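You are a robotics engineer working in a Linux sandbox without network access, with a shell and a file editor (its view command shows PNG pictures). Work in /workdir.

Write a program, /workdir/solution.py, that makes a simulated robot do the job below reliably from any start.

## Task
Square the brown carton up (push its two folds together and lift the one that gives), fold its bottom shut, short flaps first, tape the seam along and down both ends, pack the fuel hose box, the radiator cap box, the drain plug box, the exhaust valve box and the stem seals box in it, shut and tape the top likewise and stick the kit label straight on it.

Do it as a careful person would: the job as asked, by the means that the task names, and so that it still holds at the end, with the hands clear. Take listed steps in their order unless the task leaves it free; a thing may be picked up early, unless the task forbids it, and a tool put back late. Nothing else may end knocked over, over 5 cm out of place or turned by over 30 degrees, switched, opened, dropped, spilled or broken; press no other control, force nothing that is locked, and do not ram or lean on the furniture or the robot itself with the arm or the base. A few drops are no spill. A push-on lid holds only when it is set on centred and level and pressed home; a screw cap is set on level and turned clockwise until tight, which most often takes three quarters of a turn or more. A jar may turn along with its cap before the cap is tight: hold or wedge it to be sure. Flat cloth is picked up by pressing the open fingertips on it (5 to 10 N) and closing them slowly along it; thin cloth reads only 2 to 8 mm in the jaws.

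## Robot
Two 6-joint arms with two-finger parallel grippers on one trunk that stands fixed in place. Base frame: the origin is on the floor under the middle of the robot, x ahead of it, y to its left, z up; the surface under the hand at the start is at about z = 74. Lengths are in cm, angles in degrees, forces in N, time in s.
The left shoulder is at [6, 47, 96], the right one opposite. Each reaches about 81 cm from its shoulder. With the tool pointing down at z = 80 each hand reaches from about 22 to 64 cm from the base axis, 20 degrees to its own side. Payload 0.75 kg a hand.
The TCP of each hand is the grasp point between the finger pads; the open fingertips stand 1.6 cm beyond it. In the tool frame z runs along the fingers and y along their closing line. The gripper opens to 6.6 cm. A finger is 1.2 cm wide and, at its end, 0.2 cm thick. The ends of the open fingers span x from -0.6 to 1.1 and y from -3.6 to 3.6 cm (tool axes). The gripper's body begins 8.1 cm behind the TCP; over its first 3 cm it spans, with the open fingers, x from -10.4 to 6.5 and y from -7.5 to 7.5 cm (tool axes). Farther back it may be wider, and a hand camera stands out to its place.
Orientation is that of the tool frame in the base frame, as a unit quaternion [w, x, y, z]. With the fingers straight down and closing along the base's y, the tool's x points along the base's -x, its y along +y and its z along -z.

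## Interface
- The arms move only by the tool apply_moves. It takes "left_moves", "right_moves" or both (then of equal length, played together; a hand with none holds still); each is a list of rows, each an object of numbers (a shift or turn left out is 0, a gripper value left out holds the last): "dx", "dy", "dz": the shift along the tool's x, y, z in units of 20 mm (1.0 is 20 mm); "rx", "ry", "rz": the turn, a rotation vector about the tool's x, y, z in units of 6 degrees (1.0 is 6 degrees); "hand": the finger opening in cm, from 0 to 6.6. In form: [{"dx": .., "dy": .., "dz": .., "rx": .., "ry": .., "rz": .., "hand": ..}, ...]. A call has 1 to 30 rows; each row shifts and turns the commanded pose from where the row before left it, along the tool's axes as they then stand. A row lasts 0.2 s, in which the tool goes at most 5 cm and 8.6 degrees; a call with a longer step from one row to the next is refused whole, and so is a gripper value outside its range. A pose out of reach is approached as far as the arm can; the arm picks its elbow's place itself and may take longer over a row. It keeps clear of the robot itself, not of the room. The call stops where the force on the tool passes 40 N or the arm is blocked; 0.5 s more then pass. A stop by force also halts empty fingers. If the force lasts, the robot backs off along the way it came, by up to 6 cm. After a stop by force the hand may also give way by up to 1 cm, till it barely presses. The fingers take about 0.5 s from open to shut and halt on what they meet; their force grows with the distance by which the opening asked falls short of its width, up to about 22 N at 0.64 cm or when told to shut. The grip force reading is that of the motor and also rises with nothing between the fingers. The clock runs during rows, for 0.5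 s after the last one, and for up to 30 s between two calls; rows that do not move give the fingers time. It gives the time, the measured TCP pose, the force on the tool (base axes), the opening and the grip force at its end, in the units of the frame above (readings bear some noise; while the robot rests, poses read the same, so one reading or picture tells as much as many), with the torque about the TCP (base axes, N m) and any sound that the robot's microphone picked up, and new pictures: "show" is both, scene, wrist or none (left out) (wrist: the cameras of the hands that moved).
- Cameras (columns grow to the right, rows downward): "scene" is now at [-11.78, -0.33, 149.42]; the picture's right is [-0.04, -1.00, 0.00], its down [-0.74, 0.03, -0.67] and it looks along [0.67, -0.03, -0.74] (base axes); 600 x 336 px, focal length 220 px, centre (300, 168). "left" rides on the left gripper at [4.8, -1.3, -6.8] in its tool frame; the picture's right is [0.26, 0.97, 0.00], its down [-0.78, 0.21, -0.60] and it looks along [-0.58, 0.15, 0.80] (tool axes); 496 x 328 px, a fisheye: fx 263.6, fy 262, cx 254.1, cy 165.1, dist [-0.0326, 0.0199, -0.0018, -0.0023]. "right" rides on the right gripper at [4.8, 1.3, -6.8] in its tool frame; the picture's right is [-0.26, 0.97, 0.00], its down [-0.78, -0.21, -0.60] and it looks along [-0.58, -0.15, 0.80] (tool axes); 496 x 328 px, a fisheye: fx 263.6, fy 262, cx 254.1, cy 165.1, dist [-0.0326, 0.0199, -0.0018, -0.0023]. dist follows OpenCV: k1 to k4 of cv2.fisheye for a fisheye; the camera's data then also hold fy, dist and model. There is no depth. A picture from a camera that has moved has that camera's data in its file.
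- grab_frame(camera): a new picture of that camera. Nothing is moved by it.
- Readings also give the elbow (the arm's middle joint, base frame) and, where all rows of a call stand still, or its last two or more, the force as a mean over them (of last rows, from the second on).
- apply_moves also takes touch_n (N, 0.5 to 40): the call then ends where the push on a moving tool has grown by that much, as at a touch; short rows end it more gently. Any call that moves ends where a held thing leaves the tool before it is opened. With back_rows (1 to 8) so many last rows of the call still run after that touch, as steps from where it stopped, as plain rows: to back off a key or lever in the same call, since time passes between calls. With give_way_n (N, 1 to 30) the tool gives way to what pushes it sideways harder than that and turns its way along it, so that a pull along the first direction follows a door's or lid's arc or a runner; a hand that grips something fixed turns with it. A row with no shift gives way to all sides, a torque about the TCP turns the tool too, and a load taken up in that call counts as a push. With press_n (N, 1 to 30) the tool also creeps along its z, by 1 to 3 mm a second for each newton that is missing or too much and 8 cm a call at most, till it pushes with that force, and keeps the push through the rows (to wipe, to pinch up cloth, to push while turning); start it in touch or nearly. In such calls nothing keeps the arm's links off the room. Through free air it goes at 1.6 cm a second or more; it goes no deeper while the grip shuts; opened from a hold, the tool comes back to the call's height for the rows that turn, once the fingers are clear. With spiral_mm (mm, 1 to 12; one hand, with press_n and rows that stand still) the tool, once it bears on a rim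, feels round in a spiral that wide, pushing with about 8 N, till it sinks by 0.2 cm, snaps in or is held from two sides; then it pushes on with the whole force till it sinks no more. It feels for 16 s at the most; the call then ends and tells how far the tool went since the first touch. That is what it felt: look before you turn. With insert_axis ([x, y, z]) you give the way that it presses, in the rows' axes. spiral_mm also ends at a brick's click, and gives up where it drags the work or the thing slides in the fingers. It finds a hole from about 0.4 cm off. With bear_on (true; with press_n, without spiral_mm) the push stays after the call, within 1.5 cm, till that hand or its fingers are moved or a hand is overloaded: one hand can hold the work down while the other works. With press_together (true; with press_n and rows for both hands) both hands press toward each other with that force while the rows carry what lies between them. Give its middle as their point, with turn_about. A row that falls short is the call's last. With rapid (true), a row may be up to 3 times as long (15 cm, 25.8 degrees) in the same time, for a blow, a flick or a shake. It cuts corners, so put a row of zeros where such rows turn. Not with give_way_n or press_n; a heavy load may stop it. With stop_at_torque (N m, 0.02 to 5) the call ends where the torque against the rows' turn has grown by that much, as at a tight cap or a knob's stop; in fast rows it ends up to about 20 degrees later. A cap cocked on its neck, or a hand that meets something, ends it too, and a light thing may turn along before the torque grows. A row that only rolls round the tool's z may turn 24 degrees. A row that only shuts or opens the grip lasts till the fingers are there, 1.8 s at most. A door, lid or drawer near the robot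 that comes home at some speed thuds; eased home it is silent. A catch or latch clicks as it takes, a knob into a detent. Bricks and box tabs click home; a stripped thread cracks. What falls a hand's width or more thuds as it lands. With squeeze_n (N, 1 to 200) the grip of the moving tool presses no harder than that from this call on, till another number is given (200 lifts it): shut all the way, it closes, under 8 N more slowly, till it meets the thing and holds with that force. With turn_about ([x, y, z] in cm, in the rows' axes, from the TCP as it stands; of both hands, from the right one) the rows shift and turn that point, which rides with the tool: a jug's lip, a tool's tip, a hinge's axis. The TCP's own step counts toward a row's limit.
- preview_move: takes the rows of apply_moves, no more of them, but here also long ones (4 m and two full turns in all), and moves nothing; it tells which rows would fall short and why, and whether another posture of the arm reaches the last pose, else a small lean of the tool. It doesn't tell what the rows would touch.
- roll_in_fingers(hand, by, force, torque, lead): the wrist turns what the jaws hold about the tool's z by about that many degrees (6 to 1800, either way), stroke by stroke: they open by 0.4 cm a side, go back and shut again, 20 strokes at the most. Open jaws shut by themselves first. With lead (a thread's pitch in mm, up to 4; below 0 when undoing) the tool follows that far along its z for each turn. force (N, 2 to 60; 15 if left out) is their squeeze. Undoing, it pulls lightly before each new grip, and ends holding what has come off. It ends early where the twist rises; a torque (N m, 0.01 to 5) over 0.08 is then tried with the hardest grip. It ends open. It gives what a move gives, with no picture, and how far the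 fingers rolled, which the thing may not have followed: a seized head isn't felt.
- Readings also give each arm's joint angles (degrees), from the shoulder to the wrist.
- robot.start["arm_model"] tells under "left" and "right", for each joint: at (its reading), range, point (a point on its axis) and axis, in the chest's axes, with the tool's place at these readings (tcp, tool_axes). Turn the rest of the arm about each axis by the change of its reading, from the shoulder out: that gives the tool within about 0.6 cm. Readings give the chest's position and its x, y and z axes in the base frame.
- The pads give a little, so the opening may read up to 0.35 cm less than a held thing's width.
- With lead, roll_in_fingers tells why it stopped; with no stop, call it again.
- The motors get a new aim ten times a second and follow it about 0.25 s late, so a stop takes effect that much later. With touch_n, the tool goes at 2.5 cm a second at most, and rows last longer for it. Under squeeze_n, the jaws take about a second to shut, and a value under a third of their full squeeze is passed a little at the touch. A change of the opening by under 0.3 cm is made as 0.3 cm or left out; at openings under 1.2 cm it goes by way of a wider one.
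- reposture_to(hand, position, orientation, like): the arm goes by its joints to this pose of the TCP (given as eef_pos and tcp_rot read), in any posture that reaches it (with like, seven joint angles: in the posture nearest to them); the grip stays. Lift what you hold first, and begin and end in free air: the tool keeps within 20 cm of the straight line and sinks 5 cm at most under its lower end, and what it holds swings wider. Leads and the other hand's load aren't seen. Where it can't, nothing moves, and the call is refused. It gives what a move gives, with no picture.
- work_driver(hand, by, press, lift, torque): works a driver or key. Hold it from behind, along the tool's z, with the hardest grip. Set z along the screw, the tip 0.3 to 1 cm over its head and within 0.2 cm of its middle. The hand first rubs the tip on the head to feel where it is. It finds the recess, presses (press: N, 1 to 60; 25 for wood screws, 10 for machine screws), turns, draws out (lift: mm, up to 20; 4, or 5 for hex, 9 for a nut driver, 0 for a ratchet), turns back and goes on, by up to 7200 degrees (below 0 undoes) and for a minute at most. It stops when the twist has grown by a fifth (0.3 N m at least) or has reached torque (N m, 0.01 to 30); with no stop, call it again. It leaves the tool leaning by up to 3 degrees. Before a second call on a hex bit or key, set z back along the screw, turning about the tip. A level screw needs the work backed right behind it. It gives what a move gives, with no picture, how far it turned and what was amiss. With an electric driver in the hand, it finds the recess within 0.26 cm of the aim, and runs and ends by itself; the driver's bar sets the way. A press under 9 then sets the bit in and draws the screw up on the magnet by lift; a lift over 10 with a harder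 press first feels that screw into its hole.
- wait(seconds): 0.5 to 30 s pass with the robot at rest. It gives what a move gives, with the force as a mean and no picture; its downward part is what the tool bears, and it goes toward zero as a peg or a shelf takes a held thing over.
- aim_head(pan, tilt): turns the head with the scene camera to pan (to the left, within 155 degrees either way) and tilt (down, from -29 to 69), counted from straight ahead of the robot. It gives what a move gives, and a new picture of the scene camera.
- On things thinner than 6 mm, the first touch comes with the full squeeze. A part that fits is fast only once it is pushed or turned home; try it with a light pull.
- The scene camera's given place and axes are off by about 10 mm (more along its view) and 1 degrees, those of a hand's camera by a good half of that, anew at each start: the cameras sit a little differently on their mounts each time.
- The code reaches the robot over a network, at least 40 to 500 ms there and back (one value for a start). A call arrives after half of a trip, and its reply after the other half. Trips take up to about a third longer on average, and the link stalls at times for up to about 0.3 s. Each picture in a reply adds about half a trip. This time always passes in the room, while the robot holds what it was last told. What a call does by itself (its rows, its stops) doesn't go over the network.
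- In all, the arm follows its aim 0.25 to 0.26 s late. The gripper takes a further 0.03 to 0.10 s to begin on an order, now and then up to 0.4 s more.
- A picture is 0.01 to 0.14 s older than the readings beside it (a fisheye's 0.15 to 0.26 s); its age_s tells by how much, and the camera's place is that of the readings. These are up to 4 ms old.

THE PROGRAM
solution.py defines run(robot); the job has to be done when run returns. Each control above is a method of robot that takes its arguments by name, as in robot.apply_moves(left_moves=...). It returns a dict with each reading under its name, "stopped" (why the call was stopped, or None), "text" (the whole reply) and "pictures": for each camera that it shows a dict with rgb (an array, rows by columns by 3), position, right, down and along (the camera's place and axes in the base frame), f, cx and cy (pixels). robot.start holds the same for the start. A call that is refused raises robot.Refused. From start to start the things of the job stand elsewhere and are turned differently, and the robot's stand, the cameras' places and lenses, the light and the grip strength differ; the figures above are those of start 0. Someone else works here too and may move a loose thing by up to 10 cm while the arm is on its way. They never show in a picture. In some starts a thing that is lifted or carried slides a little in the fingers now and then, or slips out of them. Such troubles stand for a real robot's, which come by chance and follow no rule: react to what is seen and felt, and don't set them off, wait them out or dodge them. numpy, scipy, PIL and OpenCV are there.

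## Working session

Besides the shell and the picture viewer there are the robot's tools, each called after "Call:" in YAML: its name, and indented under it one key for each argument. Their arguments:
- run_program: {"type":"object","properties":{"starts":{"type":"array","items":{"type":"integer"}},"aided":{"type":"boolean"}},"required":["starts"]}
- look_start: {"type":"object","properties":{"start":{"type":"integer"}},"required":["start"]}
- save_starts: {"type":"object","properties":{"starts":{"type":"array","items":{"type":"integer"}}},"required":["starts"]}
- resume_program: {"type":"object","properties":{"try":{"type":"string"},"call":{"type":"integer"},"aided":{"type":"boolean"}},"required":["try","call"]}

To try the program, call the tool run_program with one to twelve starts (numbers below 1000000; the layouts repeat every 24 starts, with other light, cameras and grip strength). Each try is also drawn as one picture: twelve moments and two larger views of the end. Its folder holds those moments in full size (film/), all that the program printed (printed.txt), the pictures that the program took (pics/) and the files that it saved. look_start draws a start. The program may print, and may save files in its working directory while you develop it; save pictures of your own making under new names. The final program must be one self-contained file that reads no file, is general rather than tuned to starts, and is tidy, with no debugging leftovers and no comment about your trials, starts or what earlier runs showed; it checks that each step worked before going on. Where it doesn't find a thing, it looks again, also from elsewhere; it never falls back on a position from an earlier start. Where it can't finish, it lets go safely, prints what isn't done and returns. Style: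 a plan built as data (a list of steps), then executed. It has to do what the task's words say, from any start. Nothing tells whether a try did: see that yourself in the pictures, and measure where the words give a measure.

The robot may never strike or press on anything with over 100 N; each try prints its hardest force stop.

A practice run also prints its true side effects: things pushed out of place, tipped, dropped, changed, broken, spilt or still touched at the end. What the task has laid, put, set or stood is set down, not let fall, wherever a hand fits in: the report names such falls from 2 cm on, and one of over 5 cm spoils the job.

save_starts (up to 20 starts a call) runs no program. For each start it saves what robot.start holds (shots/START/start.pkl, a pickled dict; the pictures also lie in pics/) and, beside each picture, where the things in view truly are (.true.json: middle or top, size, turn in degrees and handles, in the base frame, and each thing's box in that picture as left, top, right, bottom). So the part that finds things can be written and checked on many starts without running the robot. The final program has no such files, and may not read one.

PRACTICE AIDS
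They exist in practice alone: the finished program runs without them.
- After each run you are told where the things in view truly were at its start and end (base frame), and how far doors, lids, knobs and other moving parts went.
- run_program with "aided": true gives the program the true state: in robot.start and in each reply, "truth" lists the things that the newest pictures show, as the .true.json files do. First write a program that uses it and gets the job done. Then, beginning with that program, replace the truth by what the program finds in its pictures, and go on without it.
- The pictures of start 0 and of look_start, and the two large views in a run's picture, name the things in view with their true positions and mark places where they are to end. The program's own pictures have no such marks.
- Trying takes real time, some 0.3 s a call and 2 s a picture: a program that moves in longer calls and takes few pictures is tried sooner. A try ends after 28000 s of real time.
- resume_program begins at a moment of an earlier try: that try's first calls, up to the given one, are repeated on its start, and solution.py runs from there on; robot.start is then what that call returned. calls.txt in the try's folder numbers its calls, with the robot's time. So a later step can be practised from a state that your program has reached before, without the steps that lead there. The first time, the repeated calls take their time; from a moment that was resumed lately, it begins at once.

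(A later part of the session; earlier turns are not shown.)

```bash
cd /workdir && cat src/core.py src/carton.py
```

```text
import re
from collections import namedtuple
from functools import partial
from itertools import product

import numpy as np
import cv2
from scipy import ndimage
from scipy.spatial import ConvexHull
from scipy.spatial.transform import Rotation

X, Y, Z = np.eye(3)
TABLE = 74.0
HANDS = ('left', 'right')
CAMERAS = ('scene', *HANDS)


class Trouble(Exception):
    """A step did not work."""


def require(fact, complaint):
    if not fact:
        raise Trouble(complaint)


# ---------------------------------------------------------------- geometry

def vec(*v):
    return np.array(v, float)


def unit(v):
    v = np.asarray(v, float)
    return v / np.linalg.norm(v, axis=-1, keepdims=True)


def sin(deg):
    return np.sin(np.radians(deg))


def cos(deg):
    return np.cos(np.radians(deg))


def heading(v):
    return np.degrees(np.arctan2(v[1], v[0]))


def wrap(deg, period=360):
    return (deg + period / 2) % period - period / 2


def rot(axis, deg):
    return Rotation.from_rotvec(unit(axis) * np.radians(deg)).as_matrix()


def turn_vector(R):
    return np.degrees(Rotation.from_matrix(R).as_rotvec())


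def turn_matrix(v):
    return Rotation.from_rotvec(np.radians(v)).as_matrix()


def frame(z, x=None, y=None):
    """The rotation with this z axis whose x (or y) axis is nearest to the one given."""
    z = unit(z)
    if x is None:
        x = np.cross(y, z)
    x = unit(np.asarray(x, float) - z * np.dot(x, z))
    return np.column_stack([x, np.cross(z, x), z])


class Pose:
    """A rigid transform: pose @ pose composes, pose @ points maps points."""

    def __init__(self, p=(0, 0, 0), R=np.eye(3)):
        self.p, self.R = np.array(p, float), np.array(R, float)

    def __matmul__(self, other):
        if isinstance(other, Pose):
            return Pose(self.p + self.R @ other.p, self.R @ other.R)
        return np.asarray(other, float) @ self.R.T + self.p

    def __add__(self, shift):
        return Pose(self.p + shift, self.R)

    def inv(self):
        return Pose(-self.R.T @ self.p, self.R.T)

    def back(self, distance):
        return self + -distance * self.R[:, 2]

    def turned(self, axis, deg, about=None):
        about = self.p if about is None else np.asarray(about, float)
        R = rot(axis, deg)
        return Pose(about + R @ (self.p - about), R @ self.R)

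    def toward(self, other, share):
        turn = turn_vector(self.R.T @ other.R)
        return Pose(self.p + share * (other.p - self.p), self.R @ turn_matrix(share * turn))

    def gap(self, other):
        return np.linalg.norm(self.p - other.p), np.linalg.norm(turn_vector(self.R.T @ other.R))


DOWN = frame(-Z, x=-X)
TIP = 1.6


def tip_at(point, R):
    """The TCP pose that has the fingertips at this point."""
    return Pose(point, R).back(TIP)


# ---------------------------------------------------------------- arms

SHOULDER = {'left': vec(6, 47, 96), 'right': vec(6, -47, 96)}
MIRROR = {'left': -1, 'right': 1}
UPPER_ARM, FOREARM, WRIST_TO_TCP, CRANK = 30.585, 30.0, 19.98, 11.227
JOINT_RANGE = np.array([[-175, 175], [-104, 70], [16, 178], [-175, 175], [-105, 126], [-175, 175]], float)


def joints_for(hand, pose, near=None):
    """The six joint angles for a TCP pose (wrist posture nearest to `near`), or None."""
    wrist = pose.back(WRIST_TO_TCP).p - SHOULDER[hand]
    d = np.linalg.norm(wrist)
    if not 8 < d < UPPER_ARM + FOREARM:
        return None
    swing = heading(wrist)
    lean = heading((wrist[2], np.hypot(*wrist[:2])))
    upper = lean - CRANK - np.degrees(np.arccos((UPPER_ARM**2 + d * d - FOREARM**2) / (2 * UPPER_ARM * d)))
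    fore = lean + np.degrees(np.arccos((FOREARM**2 + d * d - UPPER_ARM**2) / (2 * FOREARM * d)))
    M = (rot(Z, swing) @ rot(Y, fore)).T @ pose.R
    roll, bend, spin = heading(M[:, 2]), np.degrees(np.arccos(np.clip(M[2, 2], -1, 1))), heading((-M[2, 0], M[2, 1]))
    m = MIRROR[hand]
    q = vec(m * swing, upper, fore - upper, m * roll, bend, m * spin)
    if near is not None and abs(wrap(q[3] - near[3])) > 90:
        q[3:] = wrap(q[3] + 180), -bend, wrap(q[5] + 180)
    if near is not None:
        q[[3, 5]] = near[[3, 5]] + wrap(q[[3, 5]] - near[[3, 5]])
    return q


def pose_for(hand, q):
    """The TCP pose at these joint angles."""
    m = MIRROR[hand]
    swing = rot(Z, m * q[0])
    fore = swing @ rot(Y, q[1] + q[2])
    wrist = SHOULDER[hand] + UPPER_ARM * swing @ rot(Y, q[1] + CRANK) @ Z + FOREARM * fore @ Z
    return Pose(wrist, fore @ rot(Z, m * q[3]) @ rot(Y, q[4]) @ rot(Z, m * q[5])).back(-WRIST_TO_TCP)


def swing(hand, start, goal, steps=12):
    """The poses on the way from start to goal when all joints turn evenly."""
    a, b = (joints_for(hand, within_reach(hand, pose)) for pose in (start, goal))
    if a is None or b is None:
        raise Trouble(f'the {hand} hand cannot reach {np.round(goal.p)}')
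    return [pose_for(hand, a + (b - a) * (i + 1) / steps) for i in range(steps)]


def within_reach(hand, pose):
    """The pose, leant about the fingertips as far as it takes to keep the elbow bent."""
    tips = pose.back(-TIP).p
    for lean in range(35):
        leant = pose.turned(np.cross(pose.R[:, 2], tips - SHOULDER[hand]), lean, tips)
        if np.linalg.norm(leant.back(WRIST_TO_TCP).p - SHOULDER[hand]) < 59.5 and joints_for(hand, leant)[1] < 66:
            if lean: LEANS.append((hand, lean))
            return leant
    return pose


def joint_room(q):
    """How many degrees the joints stay off their nearest limit."""
    return -99.0 if q is None else float(min((q - JOINT_RANGE[:, 0]).min(), (JOINT_RANGE[:, 1] - q).min()))


def in_step(paths, shift, turn):
    """Cuts the hands' paths into equally many short steps; wide turns go the way that suits the wrist's joints."""
    steps = {hand: [] for hand in paths}
    for leg in range(1, max(map(len, paths.values()))):
        ends = {hand: (path[min(leg, len(path)) - 1], path[min(leg, len(path) - 1)]) for hand, path in paths.items()}
        count = max(1, int(np.ceil((np.array([a.gap(b) for a, b in ends.values()]) / (shift, turn)).max() - 1e-6)))
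        for hand, (a, b) in ends.items():
            line = [a.toward(b, (i + 1) / count) for i in range(count)]
            turns = swing(hand, a, b, count) if a.gap(b)[1] > 25 else line
            steps[hand] += [Pose(at.p, turned.R) for at, turned in zip(line, turns)]
    return steps


def sag_and_friction(hand, q, load):
    """Per joint, in degrees: how far gravity bends it off its command, and how far friction holds it back."""
    m = MIRROR[hand]
    fore = rot(Z, m * q[0]) @ rot(Y, q[1] + q[2])
    tool = pose_for(hand, q).R[:, 2]
    levers = vec(sin(q[1] + CRANK), sin(q[1] + q[2]), tool @ rot(Z, m * q[0]) @ X)
    shoulder = levers @ (vec(1.13, 0.68, 0.29) + load * vec(0.29, 0.29, 0.19))
    elbow = levers @ (vec(0, 0.44, 0) + load * vec(0, 0.29, 0.19))
    droop = np.cross(Z, tool)
    sag = vec(0, shoulder, elbow, 0.4 * m * droop @ fore[:, 2], 0.13 * droop @ fore @ rot(Z, m * q[3]) @ Y, 0)
    return sag, vec(0.15, 0.35 + 0.48 * abs(shoulder), 0.1 + 0.8 * abs(elbow), 0.15, 0.15, 0.15)


class Rig:
    """The robot, driven by absolute poses; the commands lead the soft joints by their sag and friction."""

    def __init__(self, robot):
        self.robot, self.reply = robot, robot.start
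        self.load = dict.fromkeys(HANDS, 0.0)
        self.zero = {hand: np.zeros(6) for hand in HANDS}
        self.heard = ''
        self.aim = {hand: self.pose(hand) for hand in HANDS}
        self.sent = dict(self.aim)
        self.lead = {hand: np.zeros(6) for hand in HANDS}

    def rebase(self):
        """Commands both hands anew to where they stand."""
        for hand in HANDS:
            try:
                self.anchor(hand, self.pose(hand), self.joints(hand))
            except self.robot.Refused:
                self.aim[hand], self.sent[hand] = self.pose(hand), self.correction(hand).inv() @ self.pose(hand)

    def correction(self, hand):
        """The motion from where the motors read the hand to where it is."""
        return pose_for(hand, self.joints(hand)) @ pose_for(hand, self.joints(hand) - self.zero[hand]).inv()

    def pose(self, hand):
        w, x, y, z = self.reply[hand + '_tcp_rot']
        return self.correction(hand) @ Pose(self.reply[hand + '_eef_pos'], Rotation.from_quat([x, y, z, w]).as_matrix())

    def joints(self, hand):
        return np.delete(self.reply[hand + '_joint angles'], 2) + self.zero[hand]

    def force(self, hand):
        return np.array(self.reply[hand + '_force'])

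    def opening(self, hand):
        return self.reply[hand + '_gripper_width']

    def lag(self, hand):
        """By how much something holds the hand back from its aim."""
        return self.pose(hand).p - self.aim[hand].p

    def anchor(self, hand, pose, near=None):
        """Goes to a pose in free air by an absolute command, from which later rows count."""
        q = joints_for(hand, pose, near) - self.zero[hand]
        sent = pose_for(hand, q - sag_and_friction(hand, q, self.load[hand])[0])
        x, y, z, w = Rotation.from_matrix(sent.R).as_quat()
        self.reply = self.robot.reposture_to(hand=hand, position=sent.p.tolist(), orientation=[w, x, y, z],
                                             like=np.insert(q, 2, 0).tolist())
        self.aim[hand], self.sent[hand], self.lead[hand] = pose, sent, np.zeros(6)

    def _command(self, hand, track):
        """The commands that make the hand follow a track of poses."""
        q, commands = joints_for(hand, self.aim[hand], self.joints(hand)), []
        for pose in track:
            before, q = q, joints_for(hand, pose, q)
            if joint_room(q) < 2:
                raise Trouble(f'the {hand} hand cannot reach {np.round(pose.p)} {q}')
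            sag, friction = sag_and_friction(hand, q, self.load[hand])
            self.lead[hand] = np.clip(self.lead[hand] + (q - before) / 0.25, -1, 1)
            commands.append(pose_for(hand, q - self.zero[hand] - sag + friction * self.lead[hand]))
        return commands

    def move(self, paths, speed=15.0, spin=35.0, grip=None, rest=0, **options):
        """Leads each hand of `paths` through its poses, in step; tells whether it got to the end."""
        paths = {hand: [self.aim[hand]] + [within_reach(hand, pose) for pose in np.atleast_1d(path)] for hand, path in paths.items()}
        tracks = in_step(paths, 0.2 * speed, 0.2 * spin)
        commands = in_step({hand: [self.sent[hand]] + self._command(hand, tracks[hand]) for hand in paths}, 4.8, 8.3)
        rows = {}
        for hand, poses in commands.items():
            poses = [self.sent[hand]] + poses + poses[-1:] * rest
            rows[hand] = [self._row(a.inv() @ b, (grip or {}).get(hand)) for a, b in zip(poses, poses[1:])]
            self.aim[hand], self.sent[hand] = paths[hand][-1], poses[-1]
        self.heard = ''
        for first in range(0, len(poses) - 1, 30):
            self.reply = self.robot.apply_moves(**{hand + '_moves': rows[hand][first:first + 30] for hand in rows}, **options)
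            self.heard += ' '.join(line for line in self.reply['text'].splitlines() if line.startswith('heard'))
            stop = self.reply['stopped'] or ('out of reach' if 'out of reach' in self.reply['text'] else '')
            if stop:
                aims = dict(self.aim)
                self.rebase()
                require('left the tool' in stop or 'touch_n' in options, f'a move was stopped: {stop}')
                if 'touch_n' in options:
                    return False
                done = (first + int(re.search(r'row (\d+)', stop)[1])) / len(poses)
                onward = {hand: track[int(done * len(track)):] for hand, track in tracks.items()}
                return self.move(aims | onward, speed=speed, spin=spin, grip=grip, rest=rest, **options)
        return True

    def press(self, poses, depth, limit, strain):
        """Moves the hands to poses(depth), deeper and deeper till they are held back by `strain`; returns the depth."""
        while True:
            self.move(poses(depth), speed=5)
            held = np.mean([self.lag(hand) @ (pose.p - poses(depth + 1)[hand].p) for hand, pose in poses(depth).items()])
            if held > strain - 0.15 or depth >= limit:
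                return depth
            depth = min(limit, depth + strain + 0.15 - max(held, 0))

    def lower(self, hand, pose, doubt):
        """Sets a held thing down at a pose, or where it meets something up to `doubt` higher."""
        self.press(lambda depth: {hand: pose + -depth * Z}, -doubt, 0, 0.7)

    @staticmethod
    def _row(step, opening):
        row = dict(zip(('dx', 'dy', 'dz', 'rx', 'ry', 'rz'), map(float, [*step.p / 2, *turn_vector(step.R) / 6])))
        return row if opening is None else {**row, 'hand': float(opening)}

    def grip(self, openings, **options):
        return self.move({hand: self.aim[hand] for hand in openings}, grip=openings, rest=1, **options)


# ---------------------------------------------------------------- the carton

LENGTH, WIDTH, CARD, FLAP = 24.0, 17.0, 0.35, 8.6
WALLS = ('front', 'right', 'back', 'left')
PAIRS = {'long': ('front', 'back'), 'short': ('left', 'right')}
DECK = 5.08
HINGE_HEIGHT = {'front': DECK, 'back': DECK, 'right': 4.7, 'left': 4.7}
ENDS = {'bottom': -1, 'top': 1}


class Carton:
    """Own axes: x toward the left wall, y from front to back, z from bottom to top; origin in the middle."""

    def __init__(self, pose, square=90.0, flaps=None):
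        self.pose, self.square = pose, square
        self.flaps = {(wall, end): 0.0 for wall in WALLS for end in ENDS} | (flaps or {})

    def wall(self, name):
        """Own-axes middle, direction along, outward normal and length of a wall."""
        side = vec(-cos(self.square), sin(self.square), 0)
        middle, along, length = {'front': (-side * WIDTH / 2, X, LENGTH), 'back': (side * WIDTH / 2, -X, LENGTH),
                                 'left': (X * LENGTH / 2, side, WIDTH), 'right': (-X * LENGTH / 2, -side, WIDTH)}[name]
        out = vec(along[1], -along[0], 0)
        return middle + out * CARD / 2, along, out, length

    def flap(self, name, end):
        """Own-axes middle of the hinge, direction along it, direction to the free edge and length of a flap."""
        middle, along, out, length = self.wall(name)
        angle = self.flaps[name, end]
        return middle + Z * ENDS[end] * HINGE_HEIGHT[name], along, Z * ENDS[end] * cos(angle) - out * sin(angle), length - 0.45

    def blocks(self):
        panels = []
        for name in WALLS:
            middle, along, out, length = self.wall(name)
            panels.append([middle, along * (length + 0.2) / 2, Z * HINGE_HEIGHT[name], out * CARD / 2])
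            for end in ENDS:
                hinge, _, way, breadth = self.flap(name, end)
                face = out * way[2] - Z * (way @ out)
                panels.append([hinge + way * FLAP / 2, along * breadth / 2, way * FLAP / 2, face * CARD / 2])
        return placed(self.pose, np.array(panels))

    @property
    def end(self):
        """The end that is up."""
        return 'top' if self.pose.R[2, 2] > 0 else 'bottom'

    @property
    def stands(self):
        return bool(abs(self.pose.R[2, 2]) > 0.7)

    def upper(self, kind):
        return [self.flaps[wall, self.end] for wall in PAIRS[kind]]

    def long_wall(self, hand):
        """The long wall on this hand's side."""
        return 'front' if (hand == 'left') == (self.end == 'top') else 'back'

    def folded(self, angles):
        return Carton(self.pose, self.square, self.flaps | {(wall, self.end): angle for wall, angle in angles.items()})

    def varied(self, values):
        """The carton slid, turned, skewed and with its upper flaps folded by these values, resting on the table."""
        carton = self.folded({wall: self.flaps[wall, self.end] + more for wall, more in zip(WALLS, values[4:])})
        carton.pose, carton.square = self.pose.turned(Z, values[2]) + (*values[:2], 0), self.square + values[3]
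        heights = carton.blocks()[:, :, 2]
        carton.pose.p[2] += TABLE - min(heights[:, 0] - np.abs(heights[:, 1:]).sum(1))
        return carton

    def carried(self, motion):
        """The carton after a rigid motion; opposite walls are alike, so the left one is kept on the left."""
        pose = motion @ self.pose
        if pose.R[:, 0] @ vec(-1, 1, 0) > -0.1:
            return Carton(pose, self.square, self.flaps)
        opposite = dict(zip(WALLS, WALLS[2:] + WALLS[:2]))
        return Carton(pose @ Pose(R=rot(Z, 180)), self.square, {(opposite[wall], end): angle for (wall, end), angle in self.flaps.items()})
```

```bash
cd /workdir && cat src/vision.py src/eyes.py
```

```text
# ---------------------------------------------------------------- fitting blocks to pictures

def ramp(value, low, high):
    return np.clip((value - low) / (high - low), 0, 1)


def tint(hue, width, strength, rgb):
    """How well, from 0 to 1, colours match a hue (red 0, green 120, blue 240) of at least this strength."""
    r, g, b = np.moveaxis(rgb, -1, 0)
    chroma = (r - (g + b) / 2 + 0.866j * (g - b)) / (rgb.max(-1) + 0.1)
    off = np.abs(wrap(np.angle(chroma, deg=True) - hue))
    return ramp(np.abs(chroma), strength / 2, strength) * ramp(off, width + 6, width)


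def whiteness(level, rgb):
    return 5 * np.log(np.maximum(rgb.min(-1) / level, 1))


def darkness(rgb):
    return ramp(rgb.max(-1), 0.62, 0.45) * ramp(rgb.min(-1) + 0.05, 0.65 * rgb.max(-1), 0.8 * rgb.max(-1) + 0.01)


# `edged` stuff has dark parts beside it; for other stuff a dark neighbour is the robot, in front of it.
Stuff = namedtuple('Stuff', 'like edged', defaults=[False])


class View:
    """A picture, its colours scaled so that the grey table reads 1, and its camera (axes: right, down, along)."""

    def __init__(self, picture, pose, grey=1):
        self.pose, self.dist = pose, picture.get('dist')
        self.focal = vec(picture['f'], picture.get('fy', picture['f']))
        self.centre = vec(picture['cx'], picture['cy']) - 0.5
        self.rgb = (picture['rgb'] / grey).astype(np.float32)

    def pixels(self, points):
        """Where points, given in the camera's axes, show."""
        off = np.hypot(points[..., 0], points[..., 1]) + 1e-9
        angle = np.minimum(np.arctan2(off, points[..., 2]), 1.4)
        radius = np.tan(angle) if self.dist is None else angle * np.polyval([*self.dist[::-1], 1], angle**2)
        return self.centre + self.focal * points[..., :2] * (radius / off)[..., None]

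    def colours(self, pixels, image=None):
        image = self.rgb if image is None else image.astype(np.float32)
        rows = pixels.reshape(-1, *pixels.shape[-2:]).astype(np.float32)
        return cv2.remap(image, rows, None, cv2.INTER_LINEAR).reshape(pixels.shape[:-1] + image.shape[2:])

    def at(self, points, image=None):
        return self.colours(self.pixels(self.pose.inv() @ points), image)


def block(size, pose=Pose()):
    """A list of one block: its middle and its three half edges."""
    return np.vstack([pose.p, (pose.R * size).T / 2])[None]


def drum(radius, height, pose):
    """A cylinder, made of blocks."""
    return np.vstack([block((2 * radius, radius * 0.39, height), pose @ Pose(R=rot(Z, turn))) for turn in np.arange(0, 180, 22.5)])


def placed(pose, blocks):
    return blocks @ pose.R.T + np.outer((1, 0, 0, 0), pose.p)


def depths(blocks, rays):
    """Per block and ray from the origin: how many ray lengths away they meet."""
    inverse = np.linalg.inv(blocks[:, 1:])
    slope = rays @ inverse + 1e-12
    middle, half = blocks[:, :1] @ inverse / slope, 1 / np.abs(slope)
    enter, leave = (middle - half).max(-1), (middle + half).min(-1)
    return np.where((0 < enter) & (enter < leave), enter, np.inf)


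class Outline:
    """Points along the edges of blocks that stand out in a view; `inner` ones have another block behind them."""

    def __init__(self, view, blocks):
        blocks = placed(view.pose.inv(), blocks)
        pixel = np.linalg.norm(blocks[:, 0], axis=1).mean() / view.focal[0]
        eyes = -(blocks[:, :1] @ np.linalg.inv(blocks[:, 1:]))[:, 0]
        rows = []
        for n, axis, a, b in product(range(len(blocks)), range(3), (-1, 1), (-1, 1)):
            if (a * eyes[n, axis - 2] > 1) != (b * eyes[n, axis - 1] > 1):
                count = min(30, int(np.linalg.norm(blocks[n, axis + 1]) / pixel / 1.2))
                rows += [(n, axis + 1, 1, *([(2 * i + 1) / count - 1, a, b] * 2)[3 - axis:6 - axis]) for i in range(count)]
        (self.owner, axis), self.mix = np.array(rows)[:, :2].T.astype(int), np.array(rows)[:, 2:]
        points = self.points(blocks)
        reach = np.linalg.norm(points, axis=1)
        out = unit(np.cross(blocks[self.owner, axis], points))
        out *= (-np.sign(np.sum(out * blocks[self.owner, 0], axis=1)) * reach / view.focal[0])[:, None]
        behind, faces = (depths(blocks, points + 2.5 * out) - 1) * reach, unit(blocks[:, 3])
        flush = (np.abs(np.sum(faces[self.owner] * faces[behind.argmin(0)], axis=1)) > 0.9) & (behind.min(0) < 3)
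        pixels = view.pixels(points)
        shown = (((depths(blocks, points).min(0) - 1) * reach > -0.6) & (behind.min(0) > -3) & ~flush
                 & (np.abs(pixels - view.centre) < view.centre).all(1))
        self.view, self.inner = view, np.isfinite(behind.min(0))[shown]
        self.owner, self.mix, self.out, self.pixels = self.owner[shown], self.mix[shown], out[shown], pixels[shown]
        self.normal = unit(view.pixels(points[shown] + self.out) - self.pixels)

    def points(self, blocks):
        return np.einsum('nk,nkj->nj', self.mix, blocks[self.owner])

    def shifts(self, blocks, camera):
        """By how many pixels the points move outward when the blocks and the camera's pose become these."""
        return np.sum((self.view.pixels(camera.inv() @ self.points(blocks)) - self.pixels) * self.normal, axis=1)

    def edges(self, stuff, radius):
        """Per point: how far out the picture has an edge of this stuff, and how clear it is."""
        steps = np.arange(-2 * radius - 3, 2 * radius + 3.1, 0.5)
        rgb = cv2.blur(self.view.colours(self.pixels[:, None] + steps[:, None] * self.normal[:, None]), (3, 1))
        like, hidden = stuff.like(rgb), darkness(rgb) * (not stuff.edged)
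        slope = np.linalg.norm(rgb[:, 2:] - rgb[:, :-2], axis=-1)
        before, peak, after = slope[:, 2:-4], slope[:, 3:-3], slope[:, 4:-2]
        contrast = ramp(peak / (np.linalg.norm(rgb[:, 4:-4], axis=-1) + 0.2), 0.02, 0.12)
        clear = np.where(self.inner[:, None], 0.6 * like[:, :-8] * like[:, 8:], np.clip(like[:, :-8] - like[:, 8:], 0, 1))
        clear *= contrast * (1 - hidden[:, 8:]) * (peak > before) * (peak >= after)
        offset = steps[4:-4] + np.clip((after - before) / (8 * peak - 4 * (before + after) + 1e-9), -0.25, 0.25)
        pick = np.arange(len(clear)), (clear * np.exp(-(offset / radius)**2 / 2)).argmax(1)
        return offset[pick], clear[pick]

    def support(self, stuff):
        """The length, in pixels, that lies on an edge, less that which plainly doesn't."""
        offset, clear = self.edges(stuff, 1.5)
        inside, beside = self.view.colours(self.pixels + np.multiply.outer((-2, 2), self.normal))
        plain = (1 - darkness(inside)) * (1 - darkness(beside))
        wrong = 1 - stuff.like(inside) + np.abs(stuff.like(beside) - self.inner)
        crowd = np.exp(-np.sum((self.pixels[:, None] - self.pixels)**2, axis=-1) / 12).sum(1)
        return np.sum((clear * np.exp(-offset**2 / 4) - plain * (0.25 + 0.5 * wrong)) * 6 / crowd)


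def fit(views, shape, spread, stuff, radii=(4, 3, 2, 1.5, 1, 1), cameras=None):
    """The values, within about `spread` of zero, that lay the blocks shape(values) on the pictures' edges.

    Also returns the share of the outline that then lies on an edge. With cameras(values) the views move too.
    """
    spread = np.asarray(spread, float)
    values, poses = np.zeros(len(spread)), [view.pose for view in views]
    cameras = cameras or (lambda values: poses)
    for radius in radii:
        for view, pose in zip(views, cameras(values)):
            view.pose = pose
        outlines = {n: outline for n, view in enumerate(views) for outline in [Outline(view, shape(values))] if len(outline.pixels)}
        if not outlines:
            return values, 0
        offset, clear = np.hstack([outline.edges(stuff, radius) for outline in outlines.values()])
        trials = [(shape(values + step), cameras(values + step)) for step in np.diag(spread / 100)]
        slopes = 100 * np.array([np.hstack([outline.shifts(blocks, moved[n]) for n, outline in outlines.items()])
                                 for blocks, moved in trials])
        step = np.zeros(len(spread))
        for tolerance in radius * vec(3, 2, 1.3, 1, 1):
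            weighted = slopes * clear / (1 + ((offset - step @ slopes) / tolerance)**2)**2 / (6 * radius**2)
            step = np.linalg.solve(weighted @ slopes.T + np.eye(len(spread)), weighted @ offset - values / spread)
        values += step * spread
    return values, np.mean(clear * np.exp(-((offset - step @ slopes) / radius)**2 / 2))


def nudge(values):
    return Pose(values[:3], turn_matrix(values[3:6]))


def best(options):
    """Of (thing, score) pairs, the one with the highest score."""
    return max(options, key=lambda option: option[1])


def locate(view, blocks, stuff, spots, turns):
    """Of these spots and turns about the vertical, the pose in which the blocks best cover the stuff, and how well."""
    like = np.minimum(stuff.like(view.rgb), 1)
    options = [(Pose(), -1)]
    for turn in turns if len(spots) else ():
        turned = placed(Pose(R=rot(Z, turn)), blocks)
        outline = Outline(view, placed(Pose(spots.mean(0)), turned))
        points, out = outline.points(turned)[~outline.inner], outline.out[~outline.inner] @ view.pose.R.T
        scores = sum(view.at(spots[:, None] + points - gap * out, like) - view.at(spots[:, None] + points + gap * out, like)
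                     for gap in (1, 3)).mean(1) / 2
        options.append((Pose(spots[scores.argmax()], rot(Z, turn)), scores.max()))
    return best(options)


def grid(xs, ys, z, step):
    return np.array([(x, y, z) for x in np.arange(*xs, step) for y in np.arange(*ys, step)])


def slid(values):
    return Pose([*values[:2], 0], rot(Z, values[2]))


def find(views, blocks, stuff, guess, spread, radii=(2, 1.5, 1, 1)):
    """The pose of a rigid thing near a guess, and the share of its outline that shows."""
    values, match = fit(views, lambda values: placed(guess @ nudge(values), blocks), spread, stuff, radii)
    return guess @ nudge(values), match


# ---------------------------------------------------------------- seeing the things

CARDBOARD = Stuff(partial(tint, 34, 9, 0.26))
GUN_RED, PAPER = Stuff(partial(tint, 0, 9, 0.3), True), Stuff(partial(whiteness, 0.9), True)
BOX_STUFF = {'fuel hose box': Stuff(partial(tint, 140, 25, 0.2)), 'radiator cap box': Stuff(partial(tint, 213, 15, 0.3)),
             'drain plug box': Stuff(partial(tint, 47, 5, 0.4)), 'stem seals box': Stuff(partial(tint, 3, 8, 0.3)),
             'exhaust valve box': Stuff(partial(whiteness, 1.1))}
LEVEL, CLOSE = (1.5, 1.5, 0.15, 0.3, 0.3, 8), (24, 12, 6, 3, 2, 2)
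GUN = np.vstack([drum(3.75, 0.2, Pose([5.85, 10.6, 2.45])), block((2.05, 13.35, 2.55), Pose([3.3, 23.35, 0]))])
LABEL = block((7.6, 11.4, 0.05))


def box_shape(name):
    """What stands out from the table: of the white box only its top."""
    length, width, height = BOXES[name]
    return block((length, width, 0.1), Pose(height / 2 * Z)) if name == 'exhaust valve box' else block(BOXES[name])


class Eyes:
    """The three cameras, and what they show of the things."""

    def __init__(self, rig):
        self.rig = rig
        self.mount = dict.fromkeys(CAMERAS, Pose())
        self.grey = dict.fromkeys(CAMERAS, 1)

    def view(self, camera='scene'):
        picture = self.rig.robot.grab_frame(camera=camera)['pictures'][camera]
        pose = Pose(picture['position'], frame(picture['along'], x=picture['right'])) @ self.mount[camera]
        return View(picture, self.rig.correction(camera) @ pose if camera in HANDS else pose, self.grey[camera])

    def calibrate(self, shots):
        """Finds the joints' zeros and the cameras' mounts from shots (camera, joints, view) of the flat carton."""
        for camera in CAMERAS:
            views = [view for name, _, view in shots if name == camera]
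            rgb = np.vstack([view.at(grid((30, 60), (-35, 50), TABLE, 2)) for view in views])
            plain = rgb[np.ptp(rgb, axis=1) < 0.17 * rgb.max(1)]
            self.grey[camera] = np.median(plain[plain[:, 1] > 0.6 * np.percentile(plain[:, 1], 85)], axis=0)
            for view in views:
                view.rgb /= self.grey[camera]
        flat = lying(Pose(), 2).blocks()
        ground, _ = locate(shots[0][2], flat, CARDBOARD, grid((20, 60), (-25, 20), TABLE, 1.5), range(-40, 41, 5))

        def parts(values):
            return (ground @ slid(values), dict(zip(HANDS, values[3:15].reshape(2, 6))),
                    dict(zip(CAMERAS, map(nudge, values[15:].reshape(3, 6)))))

        def cameras(values, read=[view.pose for _, _, view in shots]):
            _, zero, mount = parts(values)
            return [(pose if q is None else pose_for(name, q + zero[name]) @ pose_for(name, q).inv() @ pose) @ mount[name]
                    for (name, q, _), pose in zip(shots, read)]
        spread = [2, 2, 3] + 2 * [0.8, 0.5, 0.5, 2.5, 2.5, 3] + [1, 1, 1.5, 1, 1, 1] + 2 * [0.5, 0.5, 1, 0.4, 0.4, 0.4]
        values, match = fit([view for _, _, view in shots], lambda values: placed(parts(values)[0], flat), spread, CARDBOARD,
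                            (25, 16, 10, 6, 4, 3, 2, 1.5, 1, 1), cameras)
        ground, self.rig.zero, self.mount = parts(values)
        self.match, self.values = match, values
        spots = grid((10, 80), (-50, 90), TABLE, 1)
        rgb = shots[0][2].at(spots).reshape(70, 140, 3)
        grey = ndimage.binary_opening((np.ptp(rgb, axis=-1) < 0.08 * rgb.max(-1)) & (rgb.min(-1) > 0.7), iterations=2)
        self.table = ConvexHull(spots[grey.ravel(), :2]).equations
        return lying(ground, 2)

    def carton(self, guesses):
        """The carton as it is, from one or more guesses at it."""
        view = self.view()

        def support(carton):
            return Outline(view, carton.blocks()).support(CARDBOARD)

        def refined(carton):
            spread = [2, 2, 5, 0.1 if carton.square < 10 else 4 if carton.square > 80 else 10] + 4 * [12 if carton.stands else 1]
            return carton.varied(fit([view], lambda values: carton.varied(values).blocks(), spread, CARDBOARD)[0])
        options = []
        for guess in guesses:
            guess = guess.varied(np.zeros(8))
            here = Pose(guess.pose.p)
            there, _ = locate(view, placed(here.inv(), guess.blocks()), CARDBOARD, here @ grid((-12, 13), (-12, 13), 0, 1.2), range(-30, 31, 10))
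            options += [refined(guess), refined(Carton(there @ here.inv() @ guess.pose, guess.square, guess.flaps))]
        carton = max(options, key=support)
        for wall in WALLS * carton.stands:
            other = max((carton.folded({wall: angle}) for angle in range(-48, 121, 8)), key=support)
            if support(other) > support(carton) + 3:
                carton = refined(other)
        self.match = support(carton)
        self.view('left'), self.view('right')
        return carton

    def boxes(self, names):
        """The poses of these boxes on the table, if the head sees them all."""
        view, found = self.view(), {}
        table = np.where(np.abs(view.rgb - 1).max(-1, keepdims=True) < 0.3, view.rgb, 1)
        view.rgb /= cv2.medianBlur((table * 128).astype(np.uint8), 41) / 128
        spots = grid((18, 76), (-30, 80), TABLE, 0.7)
        spots = spots[self.on_table(spots) > 0]
        for name in filter(names.__contains__, BOX_STUFF):
            size, colour = BOXES[name], BOX_STUFF[name].like
            stuff = Stuff(lambda rgb: 0.4 * np.minimum(colour(rgb), 1) + 0.6 * ramp(np.abs(rgb - 1).max(-1), 0.1, 0.25), True)
            near = spots + size[2] / 2 * Z
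            near = near[view.at(near, cv2.blur(np.minimum(colour(view.rgb), 1), (15, 15))) > 0.06]
            guess, cover = locate(view, block(size), stuff, near, range(0, 180, 10))
            pose, match = find([view], block(size), stuff, guess, LEVEL)
            self.match = cover, match
            if match < 0.15:
                return None
            found[name] = pose
            spots = spots[(np.abs(pose.inv() @ spots) > np.divide(size, 2) + 1).any(1)]
        return found

    def box(self, name, guess):
        views = [self.view('left')]
        pose, self.match = best(find(views, box_shape(name), BOX_STUFF[name], guess.turned(Z, turn), LEVEL, CLOSE) for turn in (0, 30, -30, 90))
        return pose if self.match > 0.3 else None

    def gun(self):
        view = self.view()
        guess, _ = locate(view, GUN, GUN_RED, grid((20, 62), (-52, -8), TABLE + 2.9, 1), range(120, 241, 5))
        pose, self.match = find([view], GUN, GUN_RED, guess, LEVEL)
        return pose if self.match > 0.3 else None

    def near_gun(self, guess):
        pose, self.match = find([self.view('right')], GUN, GUN_RED, guess, LEVEL, CLOSE)
        return pose if self.match > 0.3 else None

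    def held_gun(self, hold):
        hand = self.rig.pose('right')
        views = [self.view('right'), self.view()]
        jaws, self.match = best(find(views, placed(hold.inv(), GUN), GUN_RED, hand @ Pose(R=rot(Y, droop)), (1, 0.3, 1, 2, 8, 2), CLOSE)
                                for droop in (0, 15, -15))
        return hold @ jaws.inv() @ hand

    def label(self):
        view = self.view()
        guess, _ = locate(view, LABEL, PAPER, grid((32, 76), (-62, -12), TABLE + 7.5, 0.7), range(-150, -29, 6))
        pose, self.match = find([view], LABEL, PAPER, guess, LEVEL)
        return pose if self.match > 0.4 else None

    def near_label(self, guess):
        pose, self.match = find([self.view('right')], LABEL, PAPER, guess, LEVEL, CLOSE)
        return pose if self.match > 0.2 else None

    def held_label(self, spot):
        self.view(), self.view('right')
        return spot

    def laid_label(self, spot):
        view, yaw = self.view(), heading(spot.R[:, 0])
        guess, _ = locate(view, LABEL, PAPER, spot @ grid((-5, 5), (-7, 7), 0, 0.5), yaw + np.arange(-30, 31, 5))
        pose, self.match = find([view], LABEL, PAPER, guess, LEVEL)
        return pose if self.match > 0.4 else None

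    def taped(self, camera, top, start, end):
        """The share of a stretch of the seam that is under tape; beyond the deck's ends the stretch runs down the walls."""
        run = np.arange(start, end, 0.25)
        x = np.clip(run, -LENGTH / 2 - CARD, LENGTH / 2 + CARD)
        points = np.column_stack([x, 0 * x, -np.abs(run - x)])[:, None] + np.outer(np.arange(-6, 6.1, 0.5), Y)
        rgb = cv2.blur(self.view(camera).at(top @ points), (1, 3))
        richness = 1 - rgb[..., 2] / (rgb[..., 0] + 0.01)
        bare = np.median(richness[:, [0, 1, 2, -3, -2, -1]], axis=0).max()
        return (richness[:, [11, 13]] > bare + 0.07).all(1).mean()

    def on_table(self, points):
        """How far inside the table's edge the points lie."""
        return -(points[:, :2] @ self.table[:, :2].T + self.table[:, 2]).max(1)
```

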